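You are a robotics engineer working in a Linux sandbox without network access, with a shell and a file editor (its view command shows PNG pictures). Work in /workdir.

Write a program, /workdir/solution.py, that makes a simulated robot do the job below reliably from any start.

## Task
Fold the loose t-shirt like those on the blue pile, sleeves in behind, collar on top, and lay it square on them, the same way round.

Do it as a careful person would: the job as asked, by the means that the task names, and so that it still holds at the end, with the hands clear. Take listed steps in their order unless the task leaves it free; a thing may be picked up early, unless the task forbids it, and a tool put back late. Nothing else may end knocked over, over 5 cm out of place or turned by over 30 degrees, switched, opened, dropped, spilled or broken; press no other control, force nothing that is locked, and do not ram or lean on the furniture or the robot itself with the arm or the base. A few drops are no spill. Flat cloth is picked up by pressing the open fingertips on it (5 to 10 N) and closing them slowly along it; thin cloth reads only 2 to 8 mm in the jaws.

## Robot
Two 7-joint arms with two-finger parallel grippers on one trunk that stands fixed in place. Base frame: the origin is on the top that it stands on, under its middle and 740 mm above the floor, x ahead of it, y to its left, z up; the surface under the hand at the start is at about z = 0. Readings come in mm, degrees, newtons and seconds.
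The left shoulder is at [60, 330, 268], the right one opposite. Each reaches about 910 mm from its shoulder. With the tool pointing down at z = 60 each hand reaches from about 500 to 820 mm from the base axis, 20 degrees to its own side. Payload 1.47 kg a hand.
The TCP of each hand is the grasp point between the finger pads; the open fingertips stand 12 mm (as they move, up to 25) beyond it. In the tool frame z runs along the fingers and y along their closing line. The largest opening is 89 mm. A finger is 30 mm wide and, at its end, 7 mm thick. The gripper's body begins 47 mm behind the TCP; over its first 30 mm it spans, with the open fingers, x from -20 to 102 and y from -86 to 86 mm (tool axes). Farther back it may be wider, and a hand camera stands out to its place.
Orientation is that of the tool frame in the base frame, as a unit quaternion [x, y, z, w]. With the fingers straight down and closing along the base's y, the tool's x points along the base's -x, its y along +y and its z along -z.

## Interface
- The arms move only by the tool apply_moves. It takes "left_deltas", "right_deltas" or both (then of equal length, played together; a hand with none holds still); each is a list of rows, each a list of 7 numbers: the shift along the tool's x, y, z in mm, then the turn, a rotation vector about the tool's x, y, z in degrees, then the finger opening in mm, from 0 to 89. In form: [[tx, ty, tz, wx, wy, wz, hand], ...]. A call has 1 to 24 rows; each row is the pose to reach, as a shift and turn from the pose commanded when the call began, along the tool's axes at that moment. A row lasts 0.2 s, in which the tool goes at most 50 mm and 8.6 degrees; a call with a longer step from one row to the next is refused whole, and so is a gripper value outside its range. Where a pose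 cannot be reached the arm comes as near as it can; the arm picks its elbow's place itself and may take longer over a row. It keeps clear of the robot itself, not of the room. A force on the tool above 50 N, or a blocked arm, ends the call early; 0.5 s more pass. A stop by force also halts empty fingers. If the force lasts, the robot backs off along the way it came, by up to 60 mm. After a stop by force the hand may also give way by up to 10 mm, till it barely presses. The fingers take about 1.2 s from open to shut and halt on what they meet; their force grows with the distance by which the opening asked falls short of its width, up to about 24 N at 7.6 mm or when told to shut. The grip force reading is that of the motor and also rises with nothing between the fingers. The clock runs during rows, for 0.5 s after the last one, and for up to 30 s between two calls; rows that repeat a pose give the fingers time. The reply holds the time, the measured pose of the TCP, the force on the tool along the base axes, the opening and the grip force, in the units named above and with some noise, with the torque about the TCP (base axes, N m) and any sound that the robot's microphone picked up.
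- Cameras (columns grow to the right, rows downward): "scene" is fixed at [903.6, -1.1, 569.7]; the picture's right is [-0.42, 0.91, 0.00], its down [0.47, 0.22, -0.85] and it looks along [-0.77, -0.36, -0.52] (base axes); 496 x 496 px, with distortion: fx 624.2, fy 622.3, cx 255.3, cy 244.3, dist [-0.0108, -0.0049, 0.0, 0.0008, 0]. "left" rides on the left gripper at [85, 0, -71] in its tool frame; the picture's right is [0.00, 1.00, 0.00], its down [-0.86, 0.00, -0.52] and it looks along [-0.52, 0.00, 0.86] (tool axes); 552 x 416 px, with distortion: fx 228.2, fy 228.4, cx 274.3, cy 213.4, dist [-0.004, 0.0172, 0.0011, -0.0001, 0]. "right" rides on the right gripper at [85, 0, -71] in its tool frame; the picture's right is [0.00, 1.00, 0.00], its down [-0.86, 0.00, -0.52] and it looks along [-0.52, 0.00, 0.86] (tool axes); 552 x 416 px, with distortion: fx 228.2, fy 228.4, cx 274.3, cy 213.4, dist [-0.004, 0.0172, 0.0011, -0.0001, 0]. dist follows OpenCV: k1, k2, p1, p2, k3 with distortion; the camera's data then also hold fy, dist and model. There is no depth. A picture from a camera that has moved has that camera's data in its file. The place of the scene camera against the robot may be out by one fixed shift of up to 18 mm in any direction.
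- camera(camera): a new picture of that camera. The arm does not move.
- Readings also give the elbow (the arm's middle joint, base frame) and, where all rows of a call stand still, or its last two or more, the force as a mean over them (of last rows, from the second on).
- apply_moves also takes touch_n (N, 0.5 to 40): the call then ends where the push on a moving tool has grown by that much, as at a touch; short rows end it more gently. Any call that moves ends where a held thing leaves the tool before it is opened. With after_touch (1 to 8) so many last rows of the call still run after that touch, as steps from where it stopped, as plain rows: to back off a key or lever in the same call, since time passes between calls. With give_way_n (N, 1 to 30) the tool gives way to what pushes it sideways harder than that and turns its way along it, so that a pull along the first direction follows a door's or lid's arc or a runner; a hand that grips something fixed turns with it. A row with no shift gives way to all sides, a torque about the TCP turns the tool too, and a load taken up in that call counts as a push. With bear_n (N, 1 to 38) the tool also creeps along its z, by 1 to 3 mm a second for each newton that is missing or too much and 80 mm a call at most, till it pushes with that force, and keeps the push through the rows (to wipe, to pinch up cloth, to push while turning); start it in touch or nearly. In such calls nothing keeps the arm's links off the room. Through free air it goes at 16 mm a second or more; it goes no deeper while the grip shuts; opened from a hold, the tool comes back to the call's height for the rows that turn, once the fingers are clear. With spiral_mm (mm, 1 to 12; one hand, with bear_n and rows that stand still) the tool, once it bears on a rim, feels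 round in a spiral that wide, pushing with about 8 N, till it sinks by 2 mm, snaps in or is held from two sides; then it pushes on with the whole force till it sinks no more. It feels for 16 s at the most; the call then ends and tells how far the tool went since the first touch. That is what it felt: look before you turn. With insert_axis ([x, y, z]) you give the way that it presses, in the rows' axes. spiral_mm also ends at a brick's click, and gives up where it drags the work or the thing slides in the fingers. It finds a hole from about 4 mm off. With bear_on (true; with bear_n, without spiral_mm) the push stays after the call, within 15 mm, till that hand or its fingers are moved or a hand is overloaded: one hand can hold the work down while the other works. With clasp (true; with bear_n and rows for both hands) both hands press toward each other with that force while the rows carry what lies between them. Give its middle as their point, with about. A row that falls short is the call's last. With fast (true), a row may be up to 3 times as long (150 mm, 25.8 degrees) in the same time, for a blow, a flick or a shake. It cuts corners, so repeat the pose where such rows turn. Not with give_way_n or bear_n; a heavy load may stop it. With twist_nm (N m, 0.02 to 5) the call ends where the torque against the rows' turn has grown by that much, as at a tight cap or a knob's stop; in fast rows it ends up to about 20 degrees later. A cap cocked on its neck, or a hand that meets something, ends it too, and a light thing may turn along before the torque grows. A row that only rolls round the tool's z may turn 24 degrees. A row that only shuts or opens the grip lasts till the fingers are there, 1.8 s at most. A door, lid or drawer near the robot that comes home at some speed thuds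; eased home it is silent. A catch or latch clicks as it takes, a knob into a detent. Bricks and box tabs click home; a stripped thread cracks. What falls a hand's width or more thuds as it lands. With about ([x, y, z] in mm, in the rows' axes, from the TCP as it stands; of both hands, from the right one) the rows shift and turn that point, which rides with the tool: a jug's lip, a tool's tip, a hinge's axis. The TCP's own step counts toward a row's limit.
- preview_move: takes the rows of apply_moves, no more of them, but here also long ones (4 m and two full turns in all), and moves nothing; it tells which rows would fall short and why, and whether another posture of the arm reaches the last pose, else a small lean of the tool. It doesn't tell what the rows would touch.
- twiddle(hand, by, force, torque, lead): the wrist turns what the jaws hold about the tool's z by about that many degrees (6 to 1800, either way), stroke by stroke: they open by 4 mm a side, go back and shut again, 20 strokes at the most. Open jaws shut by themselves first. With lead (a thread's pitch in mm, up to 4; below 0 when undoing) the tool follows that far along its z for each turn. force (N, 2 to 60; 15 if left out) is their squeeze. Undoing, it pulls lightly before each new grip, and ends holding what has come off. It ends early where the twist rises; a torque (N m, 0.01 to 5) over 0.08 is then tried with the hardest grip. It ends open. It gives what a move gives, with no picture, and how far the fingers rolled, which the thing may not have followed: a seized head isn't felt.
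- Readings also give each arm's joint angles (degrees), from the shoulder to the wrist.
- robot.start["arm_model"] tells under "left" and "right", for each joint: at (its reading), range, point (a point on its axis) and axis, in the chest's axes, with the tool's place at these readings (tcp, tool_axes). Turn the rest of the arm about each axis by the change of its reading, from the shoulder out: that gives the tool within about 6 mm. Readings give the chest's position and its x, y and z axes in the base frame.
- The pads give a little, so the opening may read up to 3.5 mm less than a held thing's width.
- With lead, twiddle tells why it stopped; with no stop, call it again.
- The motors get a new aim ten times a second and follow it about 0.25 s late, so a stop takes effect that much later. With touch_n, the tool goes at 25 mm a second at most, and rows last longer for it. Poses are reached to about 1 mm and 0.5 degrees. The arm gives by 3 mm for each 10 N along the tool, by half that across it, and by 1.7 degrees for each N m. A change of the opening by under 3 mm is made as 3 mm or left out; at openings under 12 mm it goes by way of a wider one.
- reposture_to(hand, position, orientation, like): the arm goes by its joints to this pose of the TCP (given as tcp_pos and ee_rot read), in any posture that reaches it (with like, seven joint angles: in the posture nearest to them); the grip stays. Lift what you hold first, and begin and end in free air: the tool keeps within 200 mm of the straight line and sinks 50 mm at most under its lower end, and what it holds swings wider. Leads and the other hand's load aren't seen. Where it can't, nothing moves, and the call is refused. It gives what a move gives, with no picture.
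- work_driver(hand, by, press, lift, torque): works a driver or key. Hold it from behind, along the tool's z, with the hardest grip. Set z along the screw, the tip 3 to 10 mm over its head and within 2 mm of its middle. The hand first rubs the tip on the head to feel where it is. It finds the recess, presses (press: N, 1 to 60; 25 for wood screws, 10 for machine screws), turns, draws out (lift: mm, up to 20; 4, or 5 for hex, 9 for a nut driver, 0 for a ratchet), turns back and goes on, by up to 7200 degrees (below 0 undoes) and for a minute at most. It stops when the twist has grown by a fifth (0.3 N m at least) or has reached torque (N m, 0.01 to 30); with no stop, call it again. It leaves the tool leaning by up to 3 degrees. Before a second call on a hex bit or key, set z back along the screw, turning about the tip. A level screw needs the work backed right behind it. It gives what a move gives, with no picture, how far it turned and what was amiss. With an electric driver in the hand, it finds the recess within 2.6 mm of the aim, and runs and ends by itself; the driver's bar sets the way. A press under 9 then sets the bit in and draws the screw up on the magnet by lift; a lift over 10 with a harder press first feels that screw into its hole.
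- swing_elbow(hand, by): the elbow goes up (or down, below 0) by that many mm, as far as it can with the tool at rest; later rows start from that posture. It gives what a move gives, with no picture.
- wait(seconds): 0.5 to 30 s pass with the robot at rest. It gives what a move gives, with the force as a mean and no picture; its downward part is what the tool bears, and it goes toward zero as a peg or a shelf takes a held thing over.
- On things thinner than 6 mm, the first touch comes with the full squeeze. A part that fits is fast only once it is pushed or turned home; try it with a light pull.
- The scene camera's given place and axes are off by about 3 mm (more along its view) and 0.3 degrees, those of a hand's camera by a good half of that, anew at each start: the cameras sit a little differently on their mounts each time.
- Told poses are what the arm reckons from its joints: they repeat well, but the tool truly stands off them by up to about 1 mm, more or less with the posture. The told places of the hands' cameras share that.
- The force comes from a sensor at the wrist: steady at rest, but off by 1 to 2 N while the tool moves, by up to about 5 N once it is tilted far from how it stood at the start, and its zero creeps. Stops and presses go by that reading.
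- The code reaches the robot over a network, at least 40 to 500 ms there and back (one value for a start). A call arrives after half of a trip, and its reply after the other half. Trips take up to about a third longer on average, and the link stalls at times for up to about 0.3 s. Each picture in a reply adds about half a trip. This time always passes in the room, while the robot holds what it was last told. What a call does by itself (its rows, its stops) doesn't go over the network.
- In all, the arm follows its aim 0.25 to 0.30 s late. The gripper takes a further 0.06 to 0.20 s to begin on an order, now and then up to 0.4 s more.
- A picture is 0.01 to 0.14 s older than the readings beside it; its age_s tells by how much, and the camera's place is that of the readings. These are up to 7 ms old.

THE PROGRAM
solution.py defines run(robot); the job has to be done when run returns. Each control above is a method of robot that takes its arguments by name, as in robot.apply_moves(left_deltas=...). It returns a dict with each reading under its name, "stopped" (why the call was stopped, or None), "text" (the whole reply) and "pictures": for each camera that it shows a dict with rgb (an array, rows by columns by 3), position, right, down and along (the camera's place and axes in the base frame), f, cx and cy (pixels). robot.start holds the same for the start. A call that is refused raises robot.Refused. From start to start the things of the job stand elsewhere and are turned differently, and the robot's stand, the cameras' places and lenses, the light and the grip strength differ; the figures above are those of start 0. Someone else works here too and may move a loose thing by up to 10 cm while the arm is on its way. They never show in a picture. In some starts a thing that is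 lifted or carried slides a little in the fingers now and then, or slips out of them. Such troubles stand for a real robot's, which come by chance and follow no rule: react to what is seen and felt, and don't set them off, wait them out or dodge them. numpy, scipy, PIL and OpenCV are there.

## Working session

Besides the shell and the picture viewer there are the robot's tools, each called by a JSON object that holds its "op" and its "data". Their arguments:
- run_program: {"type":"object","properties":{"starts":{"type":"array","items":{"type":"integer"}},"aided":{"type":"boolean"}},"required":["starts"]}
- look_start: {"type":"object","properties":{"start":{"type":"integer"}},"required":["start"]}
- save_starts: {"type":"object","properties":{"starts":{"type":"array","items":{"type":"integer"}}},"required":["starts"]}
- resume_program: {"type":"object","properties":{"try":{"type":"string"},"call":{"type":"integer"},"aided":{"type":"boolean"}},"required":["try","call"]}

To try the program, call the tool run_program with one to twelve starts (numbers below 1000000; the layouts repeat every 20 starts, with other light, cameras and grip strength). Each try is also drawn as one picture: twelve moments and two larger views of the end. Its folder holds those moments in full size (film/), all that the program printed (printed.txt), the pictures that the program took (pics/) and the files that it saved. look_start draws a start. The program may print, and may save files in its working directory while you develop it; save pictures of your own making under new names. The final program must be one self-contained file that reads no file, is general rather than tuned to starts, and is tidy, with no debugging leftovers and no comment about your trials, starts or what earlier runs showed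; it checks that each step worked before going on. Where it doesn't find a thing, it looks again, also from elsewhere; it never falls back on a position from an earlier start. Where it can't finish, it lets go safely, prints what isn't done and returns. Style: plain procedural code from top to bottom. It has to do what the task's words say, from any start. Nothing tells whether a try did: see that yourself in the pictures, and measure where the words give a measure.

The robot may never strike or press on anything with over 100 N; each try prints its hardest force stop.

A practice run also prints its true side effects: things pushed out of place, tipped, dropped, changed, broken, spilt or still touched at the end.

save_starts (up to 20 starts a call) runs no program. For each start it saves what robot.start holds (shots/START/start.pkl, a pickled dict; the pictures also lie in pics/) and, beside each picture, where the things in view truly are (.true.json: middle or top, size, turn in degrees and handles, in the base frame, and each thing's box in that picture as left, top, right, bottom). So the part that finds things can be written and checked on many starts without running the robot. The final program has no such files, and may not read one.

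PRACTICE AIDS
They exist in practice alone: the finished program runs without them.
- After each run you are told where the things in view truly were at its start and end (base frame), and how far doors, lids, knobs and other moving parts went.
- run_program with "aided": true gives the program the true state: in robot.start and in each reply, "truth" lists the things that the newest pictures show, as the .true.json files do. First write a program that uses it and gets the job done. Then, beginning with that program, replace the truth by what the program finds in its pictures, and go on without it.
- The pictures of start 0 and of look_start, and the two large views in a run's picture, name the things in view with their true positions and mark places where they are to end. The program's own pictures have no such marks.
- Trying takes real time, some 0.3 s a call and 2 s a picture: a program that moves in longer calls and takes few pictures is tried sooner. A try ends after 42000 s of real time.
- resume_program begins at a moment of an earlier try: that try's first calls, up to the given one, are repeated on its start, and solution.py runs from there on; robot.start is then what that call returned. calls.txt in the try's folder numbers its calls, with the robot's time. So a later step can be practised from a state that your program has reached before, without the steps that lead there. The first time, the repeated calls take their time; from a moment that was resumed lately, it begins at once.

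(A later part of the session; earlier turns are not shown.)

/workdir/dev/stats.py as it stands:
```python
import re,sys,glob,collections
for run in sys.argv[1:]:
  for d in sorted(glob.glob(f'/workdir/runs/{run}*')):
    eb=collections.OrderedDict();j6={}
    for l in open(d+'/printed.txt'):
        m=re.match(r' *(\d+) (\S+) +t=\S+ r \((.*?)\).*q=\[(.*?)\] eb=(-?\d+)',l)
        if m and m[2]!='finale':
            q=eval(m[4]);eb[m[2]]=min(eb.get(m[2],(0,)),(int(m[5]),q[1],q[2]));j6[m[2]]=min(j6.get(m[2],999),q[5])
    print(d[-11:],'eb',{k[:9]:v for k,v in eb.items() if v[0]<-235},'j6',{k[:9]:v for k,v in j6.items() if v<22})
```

```bash
cd /workdir; for s in 21 25 36 42 39 32; do echo == $s; grep -E "^## o|Looking|poor|REFUSED|fold_edge" runs/023_start$s/printed.txt | cut -c1-165 | tail -n +3; done; python3 dev/stats.py 023; python3 dev/w.py 023_21:zR-1 023_25:zR-1 023_36:zR-1 023_42:zR-1 023_39:zR-1 023_32:zR-1 cols=3
```

```text
== 21
 18 fold_edge     t=44.7 r (638,104,10.2) Fz=0.0 w=4.3 gf=5.4 q=[-22, 16, 16, 137, -24, 21, -41] eb=-127  
## o=(592,-192) hd=34.4 fit=0.6 v=-5..442 top=31.0 15:-161/97 65:-162/96 115:-162/80 165:-163/80 215:-163/80 265:-213/82 315:-245/85 365:-213/88 415:-113/89
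 29 fold_edge     t=69.4 r (647,104,15.7) Fz=0.1 w=3.3 gf=27.7 q=[-36, 34, 18, 108, 21, 61, -46] eb=-144  
## o=(593,-192) hd=34.4 fit=1.1 v=-6..439 top=32.0 15:-115/97 65:-118/95 115:-93/81 165:-93/81 215:-93/82 265:-92/83 315:-92/85 365:-95/88 415:-83/88
## o=(644,-182) hd=37.3 fit=2.6 v=-7..440 top=31.0 15:-117/91 65:-135/90 115:-96/81 165:-92/84 215:-90/85 265:-90/86 315:-92/86 365:-101/86 415:-79/84
 48 fold_edge     t=108.3 r (605,-157,11.4) Fz=0.2 w=2.3 gf=28.1 q=[-44, 8, -5, 143, 24, 46, -60] eb=-194  
## o=(645,-183) hd=37.5 fit=0.6 v=-7..440 top=31.0 15:-97/92 65:-97/90 115:-95/81 165:-93/83 215:-91/86 265:-90/85 315:-92/86 365:-100/87 415:-80/84
## o=(651,-179) hd=37.0 fit=1.2 v=-1..437 top=30.0 15:-95/89 65:-95/90 115:-94/82 165:-93/83 215:-92/84 265:-91/85 315:-93/87 365:-102/90 415:-82/89
== 25
 18 fold_edge     t=34.5 r (597,110,11.3) Fz=0.9 w=5.2 gf=4.2 q=[-22, 12, 19, 143, -24, 18, -45] eb=-132  
## o=(593,-192) hd=41.9 fit=0.6 v=-2..443 top=31.0 15:-162/114 65:-163/111 115:-164/87 165:-164/83 215:-164/82 265:-214/82 315:-246/86 365:-216/89 415:-118/90
 29 fold_edge     t=51.5 r (630,-174,10.5) Fz=1.0 w=1.6 gf=27.8 q=[-47, 2, 4, 152, 0, 26, -129] eb=-189  
## o=(596,-190) hd=42.4 fit=1.0 v=1..441 top=25.0 15:-159/81 65:-162/82 115:-164/85 165:-165/83 215:-165/83 265:-215/83 315:-246/86 365:-217/90 415:-116/90
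 40 fold_edge     t=75.3 r (617,113,16.8) Fz=0.0 w=3.6 gf=28.0 q=[-32, 32, 17, 110, 21, 62, -50] eb=-131  
## o=(598,-190) hd=42.5 fit=1.2 v=6..440 top=30.0 15:-105/79 65:-141/81 115:-104/84 165:-90/84 215:-90/85 265:-90/85 315:-92/87 365:-94/89 415:-91/89
## o=(661,-174) hd=44.6 fit=1.8 v=2..441 top=30.0 15:-80/69 65:-157/78 115:-119/84 165:-91/86 215:-86/87 265:-88/87 315:-91/88 365:-94/88 415:-93/86
 59 fold_edge     t=104.0 r (623,-155,11.1) Fz=0.0 w=2.0 gf=27.9 q=[-39, 12, -9, 138, 22, 50, -64] eb=-187  
## o=(666,-176) hd=45.4 fit=1.4 v=1..441 top=30.0 15:-96/73 65:-97/80 115:-95/83 165:-92/84 215:-88/86 265:-89/87 315:-91/88 365:-94/89 415:-92/88
## o=(666,-171) hd=44.4 fit=1.7 v=3..439 top=24.0 15:-98/75 65:-97/82 115:-96/87 165:-96/89 215:-94/90 265:-92/87 315:-94/89 365:-95/90 415:-95/89
== 36
 18 fold_edge     t=37.7 r (599,113,11.0) Fz=1.0 w=3.2 gf=22.2 q=[-12, 12, 10, 143, -9, 16, -79] eb=-124  
## o=(698,-174) hd=62.4 fit=0.6 v=-2..447 top=30.0 15:-163/113 65:-164/117 115:-164/91 165:-165/89 215:-165/88 265:-216/85 315:-247/89 365:-219/93 415:-124/97
 29 fold_edge     t=57.4 r (727,-144,10.6) Fz=1.9 w=1.9 gf=21.5 q=[-40, 16, 1, 132, 0, 31, -146] eb=-179  
## o=(697,-175) hd=62.0 fit=0.6 v=0..445 top=22.0 15:-162/84 65:-164/86 115:-165/88 165:-165/89 215:-165/88 265:-216/87 315:-248/90 365:-220/94 415:-122/96
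 40 fold_edge     t=84.1 r (613,115,15.9) Fz=0.4 w=3.5 gf=23.2 q=[-20, 37, 7, 100, 17, 73, -62] eb=-92  
## o=(697,-175) hd=62.0 fit=1.2 v=-0..444 top=28.0 15:-101/81 65:-150/84 115:-115/88 165:-90/90 215:-89/91 265:-90/88 315:-93/91 365:-95/93 415:-94/95
 51 fold_edge     t=105.3 r (654,-167,11.6) Fz=0.3 w=1.9 gf=23.0 q=[-26, 19, -21, 127, 19, 56, -78] eb=-163  
## o=(698,-176) hd=62.1 fit=0.3 v=-1..444 top=26.0 15:-95/81 65:-96/85 115:-94/88 165:-91/90 215:-90/90 265:-91/88 315:-93/91 365:-95/93 415:-94/94
## o=(699,-173) hd=60.4 fit=1.2 v=1..444 top=21.0 15:-96/84 65:-96/86 115:-96/90 165:-96/91 215:-95/91 265:-94/89 315:-94/91 365:-96/95 415:-95/96
== 42
 18 fold_edge     t=36.3 r (602,160,10.6) Fz=1.1 w=3.7 gf=27.6 q=[15, 17, -12, 136, 0, 19, -68] eb=-80  
## o=(641,-139) hd=50.5 fit=0.7 v=-3..443 top=31.0 15:-162/87 65:-163/86 115:-163/81 165:-163/78 215:-163/78 265:-213/79 315:-245/82 365:-215/86 415:-116/85
 29 fold_edge     t=59.9 r (618,165,15.7) Fz=0.0 w=4.8 gf=2.7 q=[-4, 39, -9, 97, 33, 73, -59] eb=-50  
## o=(641,-138) hd=50.4 fit=1.2 v=-3..440 top=38.0 15:-110/85 65:-138/85 115:-102/81 165:-91/80 215:-91/80 265:-91/81 315:-91/83 365:-90/84 415:-87/83
 40 fold_edge     t=79.1 r (601,-122,11.6) Fz=0.0 w=2.0 gf=27.8 q=[-21, 10, -21, 141, 24, 49, -66] eb=-167  
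## o=(642,-138) hd=50.4 fit=0.2 v=-3..440 top=38.0 15:-94/85 65:-93/85 115:-94/81 165:-92/79 215:-92/80 265:-91/81 315:-91/83 365:-90/85 415:-86/83
## o=(644,-132) hd=49.2 fit=1.7 v=-1..438 top=27.0 15:-96/89 65:-96/88 115:-95/85 165:-94/81 215:-94/81 265:-92/82 315:-92/85 365:-95/86 415:-87/85
== 39
 18 fold_edge     t=35.7 r (626,82,10.3) Fz=0.1 w=4.4 gf=3.9 q=[-26, 13, 18, 142, -24, 18, -45] eb=-139  
## o=(590,-216) hd=36.3 fit=0.6 v=-0..442 top=32.0 15:-161/104 65:-162/122 115:-162/78 165:-162/77 215:-162/78 265:-212/79 315:-244/83 365:-212/86 415:-112/87
 29 fold_edge     t=58.3 r (631,-201,10.0) Fz=0.1 w=1.3 gf=6.5 q=[-50, 2, 4, 152, 0, 25, -128] eb=-194  
## o=(591,-215) hd=36.3 fit=0.5 v=0..441 top=32.0 15:-161/84 65:-161/81 115:-163/79 165:-163/78 215:-162/78 265:-213/79 315:-245/82 365:-211/86 415:-110/86
 40 fold_edge     t=81.7 r (639,82,16.5) Fz=-0.8 w=4.4 gf=4.3 q=[-37, 32, 17, 111, 22, 62, -50] eb=-149  
## o=(590,-216) hd=36.1 fit=1.2 v=3..439 top=32.0 15:-106/81 65:-144/81 115:-115/79 165:-91/79 215:-91/80 265:-92/80 315:-95/83 365:-98/86 415:-97/84
## o=(667,-201) hd=39.4 fit=2.2 v=2..440 top=31.0 15:-81/72 65:-158/76 115:-126/78 165:-92/81 215:-90/83 265:-90/83 315:-95/84 365:-100/84 415:-93/82
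 59 fold_edge     t=110.8 r (628,-178,10.9) Fz=-0.3 w=2.1 gf=27.8 q=[-44, 12, -7, 137, 22, 49, -63] eb=-196  
## o=(671,-203) hd=40.2 fit=1.4 v=2..440 top=31.0 15:-97/76 65:-98/77 115:-95/78 165:-93/80 215:-90/81 265:-91/82 315:-95/84 365:-99/85 415:-97/83
## o=(674,-199) hd=39.0 fit=1.2 v=3..438 top=29.0 15:-101/78 65:-98/79 115:-96/79 165:-93/80 215:-93/81 265:-93/81 315:-95/84 365:-99/86 415:-92/87
== 32
 18 fold_edge     t=35.5 r (641,94,10.9) Fz=0.6 w=3.6 gf=17.3 q=[-25, 15, 17, 138, -24, 19, -48] eb=-133  
## o=(616,-207) hd=38.6 fit=0.5 v=-2..447 top=31.0 15:-164/116 65:-164/116 115:-164/90 165:-164/88 215:-164/86 265:-214/85 315:-245/87 365:-221/87 415:-123/90
Looking again: the right hand holds no cloth
## o=(617,-207) hd=38.6 fit=0.5 v=1..446 top=31.0 15:-164/103 65:-164/123 115:-165/88 165:-164/88 215:-164/88 265:-214/86 315:-245/87 365:-220/88 415:-123/90
 39 fold_edge     t=74.7 r (655,-192,9.7) Fz=1.5 w=2.9 gf=3.7 q=[-52, 6, 7, 147, -1, 27, -128] eb=-195  
## o=(619,-211) hd=38.6 fit=1.2 v=-0..445 top=25.0 15:-160/92 65:-162/88 115:-164/90 165:-165/89 215:-166/88 265:-215/88 315:-245/90 365:-222/91 415:-118/89
 50 fold_edge     t=93.7 r (657,91,16.6) Fz=-0.1 w=3.6 gf=20.7 q=[-37, 35, 17, 105, 19, 64, -50] eb=-146  
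## o=(618,-210) hd=38.6 fit=1.0 v=4..442 top=30.0 15:-109/90 65:-137/87 115:-100/90 165:-86/90 215:-86/90 265:-88/89 315:-90/90 365:-93/89 415:-90/90
## o=(660,-205) hd=40.6 fit=2.6 v=-1..442 top=30.0 15:-88/81 65:-154/85 115:-113/91 165:-86/93 215:-82/93 265:-86/92 315:-90/90 365:-95/86 415:-94/90
 69 fold_edge     t=126.5 r (622,-182,11.4) Fz=-0.2 w=2.9 gf=3.9 q=[-46, 11, -6, 138, 21, 49, -64] eb=-199  
## o=(665,-207) hd=41.4 fit=1.1 v=-1..443 top=30.0 15:-96/84 65:-95/86 115:-92/90 165:-88/91 215:-84/92 265:-87/90 315:-89/90 365:-95/86 415:-93/92
## o=(670,-202) hd=40.8 fit=1.4 v=-1..441 top=21.0 15:-97/86 65:-96/87 115:-94/91 165:-92/94 215:-92/93 265:-92/91 315:-92/92 365:-96/90 415:-97/89
023_start21 eb {} j6 {'pinch': 20, 'fold_edge': 21}
023_start25 eb {} j6 {'pinch': 21, 'fold_edge': 18}
023_start32 eb {} j6 {'pinch': 21, 'fold_edge': 19}
023_start36 eb {'take_post': (-244, -20, -22)} j6 {'pinch': 21, 'fold_edge': 16}
023_start39 eb {'take_post': (-246, -20, 15)} j6 {'pinch': 21, 'fold_edge': 18}
023_start42 eb {'take_post': (-241, -22, -12), 'pinch': (-243, -30, -8)} j6 {'pinch': 21, 'fold_edge': 19}
```

View /workdir/dev/v.png

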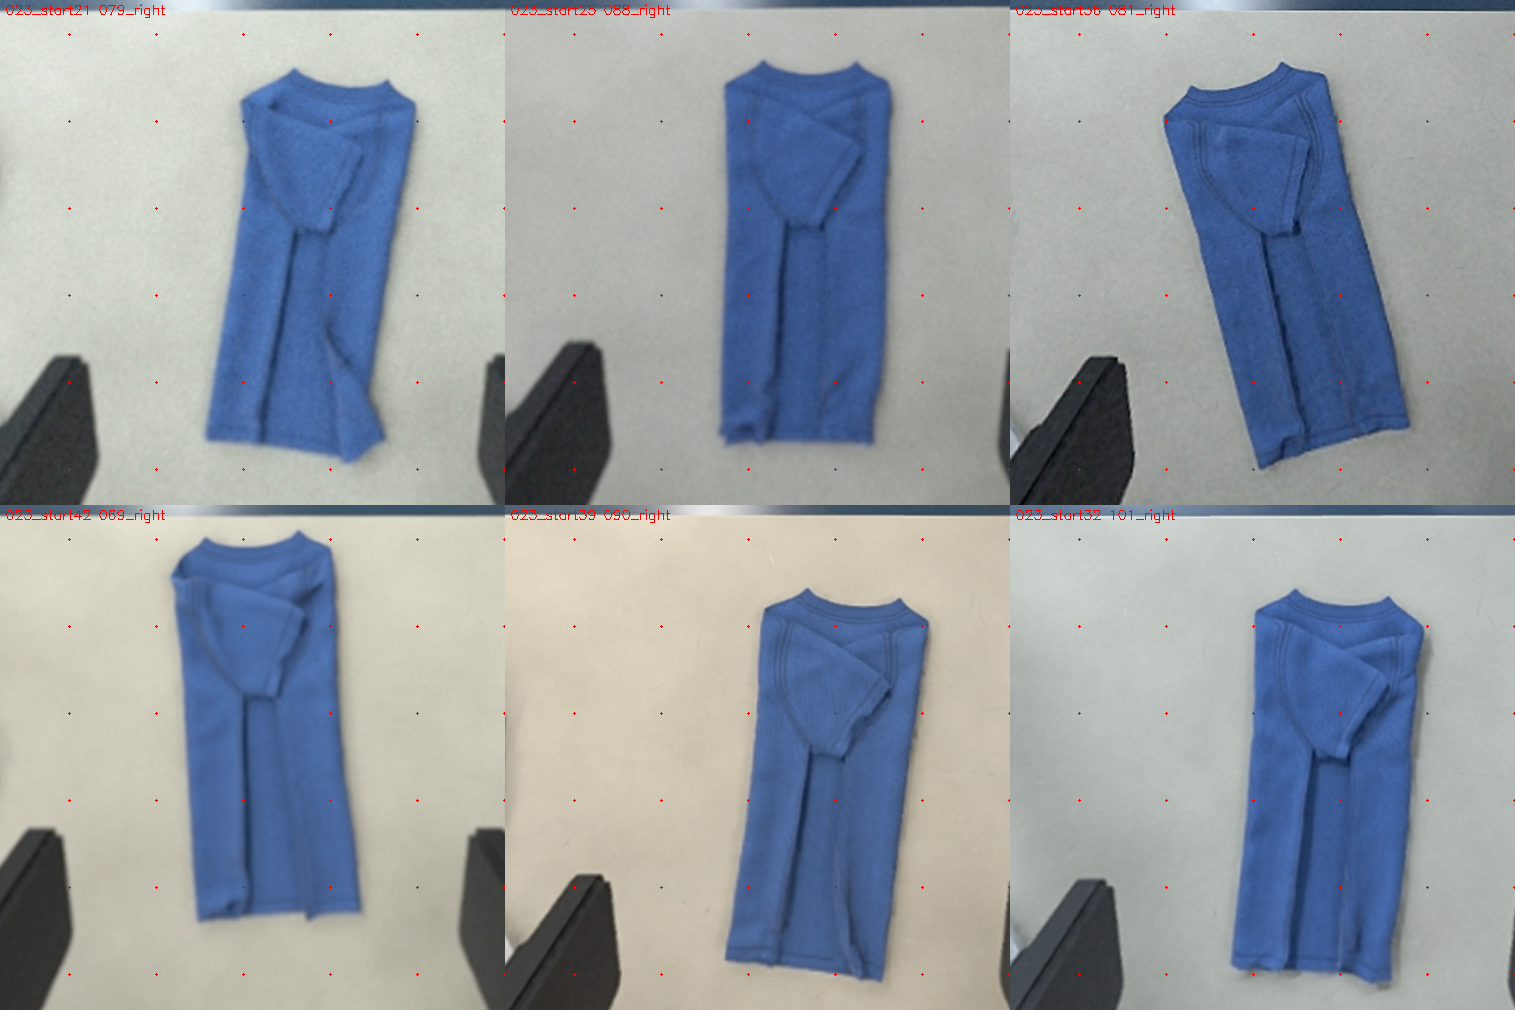

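```bash
cd /workdir && wc -l dev/main.py && sed -n 1,420p dev/main.py
```

```text
826 dev/main.py
"""Fold the loose t-shirt like those on the pile and lay it on them.

The shirt lies on its front. The right hand folds both sides in and presses the creases, then slides the strip to
where both hands reach it. Together they fold the hem up to the collar, lift the packet by its fold and lay it on the
pile, which turns its front up.

A frame is (origin, across, along) on the table. A shirt's frame has its origin in the middle of the hem and runs along
to the collar; the pile's has its origin in the middle and runs along from the collar to the fold.
A hand's stance is a yaw (the heading in which its camera looks) and a lean (a level vector: where the fingers point,
times their angle from the vertical in degrees).
"""
import re

import cv2
import numpy as np
from scipy.optimize import least_squares
from scipy.spatial import cKDTree
from scipy.spatial.transform import Rotation

UP = np.array([0.0, 0.0, 1.0])
UPRIGHT = np.zeros(3)
FINGERTIP = 25.0        # the shut fingertips stand this far beyond the TCP
SPREAD_RISE = 13.0      # fully open, they stand this much farther back
EMPTY = 1.0             # jaws that read less than this hold no cloth
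ARM_BASE = {"left": np.array([60.0, 330.0, 0.0]), "right": np.array([60.0, -330.0, 0.0])}
SIDE = {"left": -1, "right": 1}
NEAREST, FARTHEST = 225.0, 715.0    # from an arm's base, for upright fingers on the table
WORK_HEADING = 45.0                 # along this heading both hands can work side by side
TRIES = 4


class Trouble(Exception):
    """The job cannot go on."""


class Mishap(Exception):
    """A step went wrong and may be tried again after a new look."""


# ---------------------------------------------------------------- geometry

def unit(vector):
    return vector / np.linalg.norm(vector)


def flat(point):
    return np.array([point[0], point[1], 0.0])


def heading(vector):
    return np.degrees(np.arctan2(vector[1], vector[0]))


def direction(angle):
    return np.array([np.cos(np.radians(angle)), np.sin(np.radians(angle)), 0.0])


def nearest_turn(angle, near, period):
    return angle + period * np.round((near - angle) / period)


def make_frame(origin, angle):
    return flat(origin), direction(angle - 90), direction(angle)


def to_frame(frame, points):
    origin, across, along = frame
    return np.stack([(points - origin) @ across, (points - origin) @ along], axis=-1)


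def from_frame(frame, points, z=0.0):
    origin, across, along = frame
    return origin + np.asarray(points, float) @ np.array([across, along]) + z * UP


def area(outline):
    return cv2.contourArea(outline[:, :2].astype(np.float32))


def centroid(outline):
    moments = cv2.moments(outline[:, :2].astype(np.float32))
    return np.array([moments["m10"], moments["m01"], 0.0]) / moments["m00"]


def span_at(local, along):
    """The least and the greatest across of an outline, at this place along it."""
    cut = local[np.abs(local[:, 1] - along) < 3, 0]
    if len(cut) < 2:
        raise Trouble("the shirt has lost its shape")
    return np.array([cut.min(), cut.max()])


def reach(hand, point):
    return np.linalg.norm(flat(point) - ARM_BASE[hand])


# ---------------------------------------------------------------- moving

def tool_rotation(yaw, lean):
    down = Rotation.from_euler("z", yaw, degrees=True) * Rotation.from_quat([0, 1, 0, 0])
    return Rotation.from_rotvec(np.cross(lean, UP), degrees=True) * down


def pose_now(job, hand):
    """The place of the fingertips, the yaw and the lean."""
    rotation = Rotation.from_quat(job["reply"][hand + "_ee_rot"])
    fingers = rotation.apply([0, 0, 1])
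    lean = np.degrees(np.arccos(np.clip(-fingers[2], -1, 1))) * direction(heading(fingers))
    upright = Rotation.from_rotvec(np.cross(lean, UP), degrees=True).inv() * rotation
    tip = np.array(job["reply"][hand + "_tcp_pos"]) + FINGERTIP * fingers
    return tip, nearest_turn(heading(upright.apply([-1, 0, 0])), 160, 360), lean


def check_grip(job):
    """Strike the hands that have lost the cloth from the list of those that hold it."""
    empty = [hand for hand in job["holding"] if job["reply"][hand + "_gripper_width"] < EMPTY]
    job["holding"] = [hand for hand in job["holding"] if hand not in empty]
    if empty:
        raise Mishap(f"the {empty[0]} hand holds no cloth")


def cut_into_rows(job, paths, pace):
    """The same paths, from where the hands are now, in steps short enough for one row each."""
    last, rows = {hand: pose_now(job, hand) for hand in paths}, {hand: [] for hand in paths}
    for stops in zip(*paths.values()):
        ahead = dict(zip(paths, stops))
        length = max(np.linalg.norm(ahead[hand][0] - last[hand][0]) for hand in paths)
        turn = max(np.hypot(ahead[hand][1] - last[hand][1], np.linalg.norm(ahead[hand][2] - last[hand][2])) for hand in paths)
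        count = int(np.ceil(max(1, length / pace, turn / 7) - 1e-6))
        for hand in paths:
            rows[hand] += [(*(old + part * (new - old) for old, new in zip(last[hand][:3], ahead[hand])), ahead[hand][3])
                           for part in np.arange(1, count + 1) / count]
        last = ahead
    return rows


def as_delta(job, hand, stop):
    tip, yaw, lean, opening = stop
    rotation, back = tool_rotation(yaw, lean), Rotation.from_quat(job["reply"][hand + "_ee_rot"]).inv()
    shift = tip - rotation.apply([0, 0, FINGERTIP]) - job["reply"][hand + "_tcp_pos"]
    return np.r_[back.apply(shift), (back * rotation).as_rotvec(degrees=True), opening].tolist()


def move_hands(robot, job, paths, pace=44.0, **options):
    """Lead each hand through its stops (fingertip, yaw, lean, opening), in step with the other."""
    for _ in range(20):
        paths = cut_into_rows(job, paths, pace)
        deltas = {hand + "_deltas": [as_delta(job, hand, stop) for stop in stops[:24]] for hand, stops in paths.items()}
        job["reply"] = robot.apply_moves(**deltas, **options)
        trace(job, paths)  #DEV
        check_grip(job)
        stopped, done = job["reply"]["stopped"], 24
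        lifted_off = re.search(r"row (\d+).*left the tool", stopped or "")
        if lifted_off and not job["holding"]:    # fingers that lift off pressed cloth end the call, too
            done = int(lifted_off[1]) - 1
        elif stopped and "touch_n" in options:
            return
        elif stopped:
            raise Mishap("a move was " + stopped)
        paths = {hand: stops[done:] for hand, stops in paths.items()}
        if not any(paths.values()):
            return
    raise Mishap("the hand does not follow its path")


def move(robot, job, hand, stops, **options):
    move_hands(robot, job, {hand: stops}, **options)


def take_posture(robot, job, hand, stop, twist):
    """Go through free air to this stop with the wrist unflipped and the upper arm twisted by about so many degrees."""
    tip, yaw, lean, opening = stop
    here = pose_now(job, hand)
    if here[0][2] < 150:
        move(robot, job, hand, [(flat(here[0]) + 0.25 * flat(tip - here[0]) + 170 * UP, here[1], here[2], opening)])
    bearing, rotation = heading(tip - ARM_BASE[hand]), tool_rotation(yaw, lean)
    like = [SIDE[hand] * bearing - twist, -10, twist, 110, 0, 80, SIDE[hand] * (bearing - yaw + 180)]
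    try:
        job["reply"] = robot.reposture_to(hand=hand, position=(tip - rotation.apply([0, 0, FINGERTIP])).tolist(),
                                          orientation=rotation.as_quat().tolist(), like=like)
        trace(job, [hand])  #DEV
    except robot.Refused:
        print("REFUSED reposture", hand)  #DEV
        pass
    if np.linalg.norm(pose_now(job, hand)[0] - tip) > 10 or abs(job["reply"][hand + "_gripper_width"] - opening) > 5:
        move(robot, job, hand, [stop])


def park_left(robot, job):
    take_posture(robot, job, "left", (ARM_BASE["left"] + [330, -30, 320], WORK_HEADING + 90, UPRIGHT, 89), 0)


def rise(robot, job):
    """Open the hands a little and take those that are low straight up."""
    job["holding"] = []
    for hand in SIDE:
        tip, yaw, lean = pose_now(job, hand)
        if tip[2] < 120:
            move(robot, job, hand, [(tip, yaw, lean, 32), (flat(tip) + 130 * UP, yaw, lean, 32)])


# ---------------------------------------------------------------- seeing

def take_picture(robot, camera):
    return robot.camera(camera=camera)["pictures"][camera]


def colours_at(picture, points):
    """The picture's colours at a grid of points in the base frame; black where it doesn't show them."""
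    offset = points - picture["position"]
    depth = np.maximum(offset @ picture["along"], 1e-3)
    x, y = offset @ picture["right"] / depth, offset @ picture["down"] / depth
    r2 = np.minimum(x * x + y * y, 4.0)
    k1, k2, p1, p2, k3 = picture.get("dist", np.zeros(5))
    radial = 1 + r2 * (k1 + r2 * (k2 + r2 * k3))
    column = picture["cx"] + picture["f"] * (x * radial + 2 * p1 * x * y + p2 * (r2 + 2 * x * x))
    row = picture["cy"] + picture.get("fy", picture["f"]) * (y * radial + p1 * (r2 + 2 * y * y) + 2 * p2 * x * y)
    column, row = (np.where(r2 < 4.0, value, -9).astype(np.float32) for value in (column, row))
    return cv2.remap(picture["rgb"].astype(np.float32), column, row, cv2.INTER_LINEAR)


def level_grid(centre, half, z, step=1.0):
    x, y = np.meshgrid(np.arange(-half, half, step), np.arange(-half, half, step))
    return np.dstack([centre[0] + x, centre[1] + y, np.full(x.shape, float(z))])


def is_blue(colours):
    red, blue = colours[..., 0], colours[..., 2]
    return (blue - red) / (blue + red + 20) > 0.19


def is_pale(colours):
    brightness = np.where(is_blue(colours), 0, colours.mean(axis=-1))
    return brightness > max(70, 0.55 * np.percentile(brightness, 97))


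def grown(mask, pixels):
    return cv2.dilate(mask.astype(np.uint8), cv2.getStructuringElement(cv2.MORPH_ELLIPSE, (2 * pixels + 1,) * 2)) > 0


def find_table_edge(picture, spot):
    """The long straight line ahead at which the pale top ends, as (outward normal, distance), or None."""
    grid = level_grid(spot, 600, 0, step=2)
    before, beyond = (colours_at(picture, grid + step * direction(WORK_HEADING)) for step in (-3, 3))
    border = is_pale(before) & ~is_pale(beyond) & ~grown(beyond.sum(axis=-1) == 0, 4)
    lines = cv2.HoughLines(border.astype(np.uint8), 2, np.radians(0.25), 450)
    if lines is None:
        return None
    distance, angle = lines[0, 0]
    points = grid[border]
    points = points[np.abs((points - grid[0, 0]) @ direction(np.degrees(angle)) - 2 * distance) < 8]
    normal = direction(nearest_turn(heading(np.linalg.svd(points - points.mean(axis=0), full_matrices=False)[2][1]), WORK_HEADING, 180))
    limit = np.median(points @ normal)
    return (normal, limit) if limit > spot @ normal else None


def cloth_patches(job, picture, centre, z):
    """The outlines of the larger blue things on the table, taken to lie at this height."""
    grid = level_grid(centre, 520, z)
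    normal, limit = job["table_edge"]
    eye = picture["position"]
    on_table = eye @ normal + (grid - eye) @ normal * eye[2] / (eye[2] - z) < limit - 2
    mask = is_blue(colours_at(picture, grid)) & on_table
    mask = cv2.morphologyEx(mask.astype(np.uint8), cv2.MORPH_OPEN, np.ones((5, 5), np.uint8))
    contours = cv2.findContours(mask, cv2.RETR_EXTERNAL, cv2.CHAIN_APPROX_NONE)[0]
    return [flat(grid[0, 0]) + np.c_[c[:, 0], np.zeros(len(c))] for c in contours if cv2.contourArea(c) > 12000]


def look_down(robot, job, spot):
    """A picture from high above, with the spot between the open fingers."""
    ahead = direction(WORK_HEADING)
    take_posture(robot, job, "right", (flat(spot) + 100 * ahead + 395 * UP, WORK_HEADING + 180, 12 * ahead, 89), 28)
    return take_picture(robot, "right")


def measure_open_shirt(outline):
    """The frame and size of a shirt that lies open, or None if the outline is no whole shirt."""
    middle, tree = centroid(outline), cKDTree(outline)

    def asymmetry(angle):
        across = direction(angle - 90)
        mirrored = outline[::8] - 2 * np.outer((outline[::8] - middle) @ across, across)
        return np.minimum(tree.query(mirrored)[0], 20).mean()

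    angle = min(np.arange(0, 180, 0.5), key=asymmetry)
    local = to_frame(make_frame(middle, angle), outline)
    if local[np.abs(local[:, 0]).argmax(), 1] < 0:
        angle, local = angle + 180, -local
    hem = np.median(local[(np.abs(local[:, 0]) < 60) & (local[:, 1] < 0), 1])
    frame = make_frame(middle + hem * direction(angle), angle)
    local = to_frame(frame, outline)
    length = local[:, 1].max()
    half = np.ptp(span_at(local, 0.25 * length)) / 2
    if asymmetry(angle) > 4 or local[:, 0].max() < 1.25 * half:
        return None
    return {"frame": frame, "outline": outline, "length": length, "half": half}


def view_spot(frame):
    """From over this spot the fingers hide neither the hem nor the sleeves."""
    low, middle, ahead = from_frame(frame, [0, 80]), from_frame(frame, [0, 225]), direction(WORK_HEADING)
    return low + (middle - low) @ ahead * ahead


def find_shirt(robot, job):
    """Look around until the table's edge and the whole open shirt are seen."""
    for bearing in (-10, 15, -30, 35):
        spot = ARM_BASE["right"] + 420 * direction(bearing)
        for _ in range(2):
            picture = look_down(robot, job, spot)
            job["table_edge"] = job.get("table_edge") or find_table_edge(picture, spot)
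            patches = cloth_patches(job, picture, spot, 3) if job["table_edge"] else []
            outline = max(patches, key=area, default=None)
            if outline is None or area(outline) < 80000:
                break
            job["shirt"] = measure_open_shirt(outline)
            if job["shirt"]:
                describe(job, 0)  #DEV
                return
            spot = centroid(outline)
    raise Trouble("no open t-shirt was found")


def fit_frame(shirt, outline, unchanged):
    """The frame in which the unchanged parts of the old outline lie on the new one, and their misfit."""
    local = to_frame(shirt["frame"], shirt["outline"])
    local = local[unchanged(local[:, 0], local[:, 1])][::5]
    tree = cKDTree(outline)

    def misfit(pose):
        return tree.query(from_frame(make_frame(pose, pose[2]), local))[0]

    origin, _, along = shirt["frame"]
    middle = to_frame(shirt["frame"], centroid(shirt["outline"]))
    guesses = [[*origin[:2], heading(along)]]
    for angle in heading(along) + np.arange(-40, 41, 10):
        guesses.append([*(centroid(outline) - from_frame(make_frame(UPRIGHT, angle), middle))[:2], angle])
    fits = [least_squares(misfit, guess, loss="cauchy", f_scale=3.0, x_scale=[1, 1, 0.25], max_nfev=40) for guess in guesses]
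    best = min(fits, key=lambda fit: fit.cost).x
    return make_frame(best, best[2]), np.median(misfit(best))


def look_at_shirt(robot, job, unchanged, z=5.0):
    """Renew the shirt's outline and frame; unchanged(across, along) tells which parts have kept their shape."""
    shirt = job["shirt"]
    spot = view_spot(shirt["frame"])
    for shift in ([0, 0, 0], [0, 0, 0], [70, 0, 0], [0, 70, 0]):
        picture = look_down(robot, job, spot + shift)
        patches = cloth_patches(job, picture, spot, z)
        if not patches:
            continue
        outline = min(patches, key=lambda patch: np.linalg.norm(centroid(patch) - centroid(shirt["outline"])))
        frame, misfit = fit_frame(shirt, outline, unchanged)
        in_view = np.linalg.norm(view_spot(frame) - spot) < 45
        spot = view_spot(frame)
        if misfit < 5 and in_view:
            shirt.update(frame=frame, outline=outline)
            describe(job, misfit)  #DEV
            take_picture(robot, "scene")  #DEV
            return
        print("poor look", misfit, in_view)  #DEV
    raise Trouble("the shirt is no longer recognised")


def measure_packet(outline, near):
    """The frame (in the middle, heading about near), width, length and fill of the rectangle around an outline."""
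    middle, _, angle = cv2.minAreaRect(outline[:, :2].astype(np.float32))
    frame = make_frame(middle, nearest_turn(angle, near, 90))
    local = to_frame(frame, outline)
    places = np.linspace(-0.3, 0.3, 7) * np.ptp(local[:, 1])
    slope = np.polyfit(places, [span_at(local, place).mean() for place in places], 1)[0]
    frame = make_frame(middle, heading(frame[2]) - np.degrees(slope))
    local = to_frame(frame, outline)
    sides = np.median([span_at(local, place) for place in places], axis=0)
    ends = np.array([local[:, 1].min(), local[:, 1].max()])
    frame = make_frame(from_frame(frame, [sides.mean(), ends.mean()]), heading(frame[2]))
    return {"frame": frame, "outline": outline, "width": np.ptp(sides), "length": np.ptp(ends),
            "fill": area(outline) / np.ptp(sides) / np.ptp(ends)}


def measure_pile(job, picture, spot, z):
    """The folded shirt that is seen whole near this spot, or None. The collar is at the end with the notch."""
    for outline in sorted(cloth_patches(job, picture, spot, z), key=lambda patch: np.linalg.norm(centroid(patch) - spot)):
        _, size, angle = cv2.minAreaRect(outline[:, :2].astype(np.float32))
        if not 140 < min(size) < max(size) < 320 or area(outline) < 0.8 * size[0] * size[1]:
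            continue
        angle += 90 * (size[1] > size[0])
        pile = measure_packet(outline, angle)
        local = to_frame(pile["frame"], outline)
        centre_line = local[np.abs(local[:, 0]) < 15, 1]
        if centre_line.min() + centre_line.max() < 0:
            pile = measure_packet(outline, angle + 180)
        return {**pile, "top": z}
    return None


def top_height(pictures, middle):
    """The height at which two pictures agree best about what lies around this spot."""
    def agreement(z):
        views = [colours_at(picture, level_grid(middle, 75, z, step=1.5))[..., 0] for picture in pictures]
        views = [cv2.GaussianBlur(view, (0, 0), 1) - cv2.GaussianBlur(view, (0, 0), 6) for view in views]
        return np.corrcoef(views[0].ravel(), views[1].ravel())[0, 1]

    return float(max(range(5, 130), key=agreement))


def look_at_pile(robot, job, spot, back=50):
    """A picture from over the pile, with the wrist kept well away from the arm's base."""
    _, across, ahead = make_frame(spot, WORK_HEADING)
    tip = flat(spot) - 25 * across + back * ahead + 290 * UP
    take_posture(robot, job, "right", (tip, WORK_HEADING + 90, 20 * across - 12 * ahead, 89), 0)
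    return take_picture(robot, "right")


def survey_pile(robot, job, spot):
    """The pile near this spot, measured from two places, or None."""
    pictures = [look_at_pile(robot, job, spot, back) for back in (160, 45)]
    pile = measure_pile(job, pictures[1], spot, top_height(pictures, spot))
    describe_pile(job, pile)  #DEV
    return pile
```

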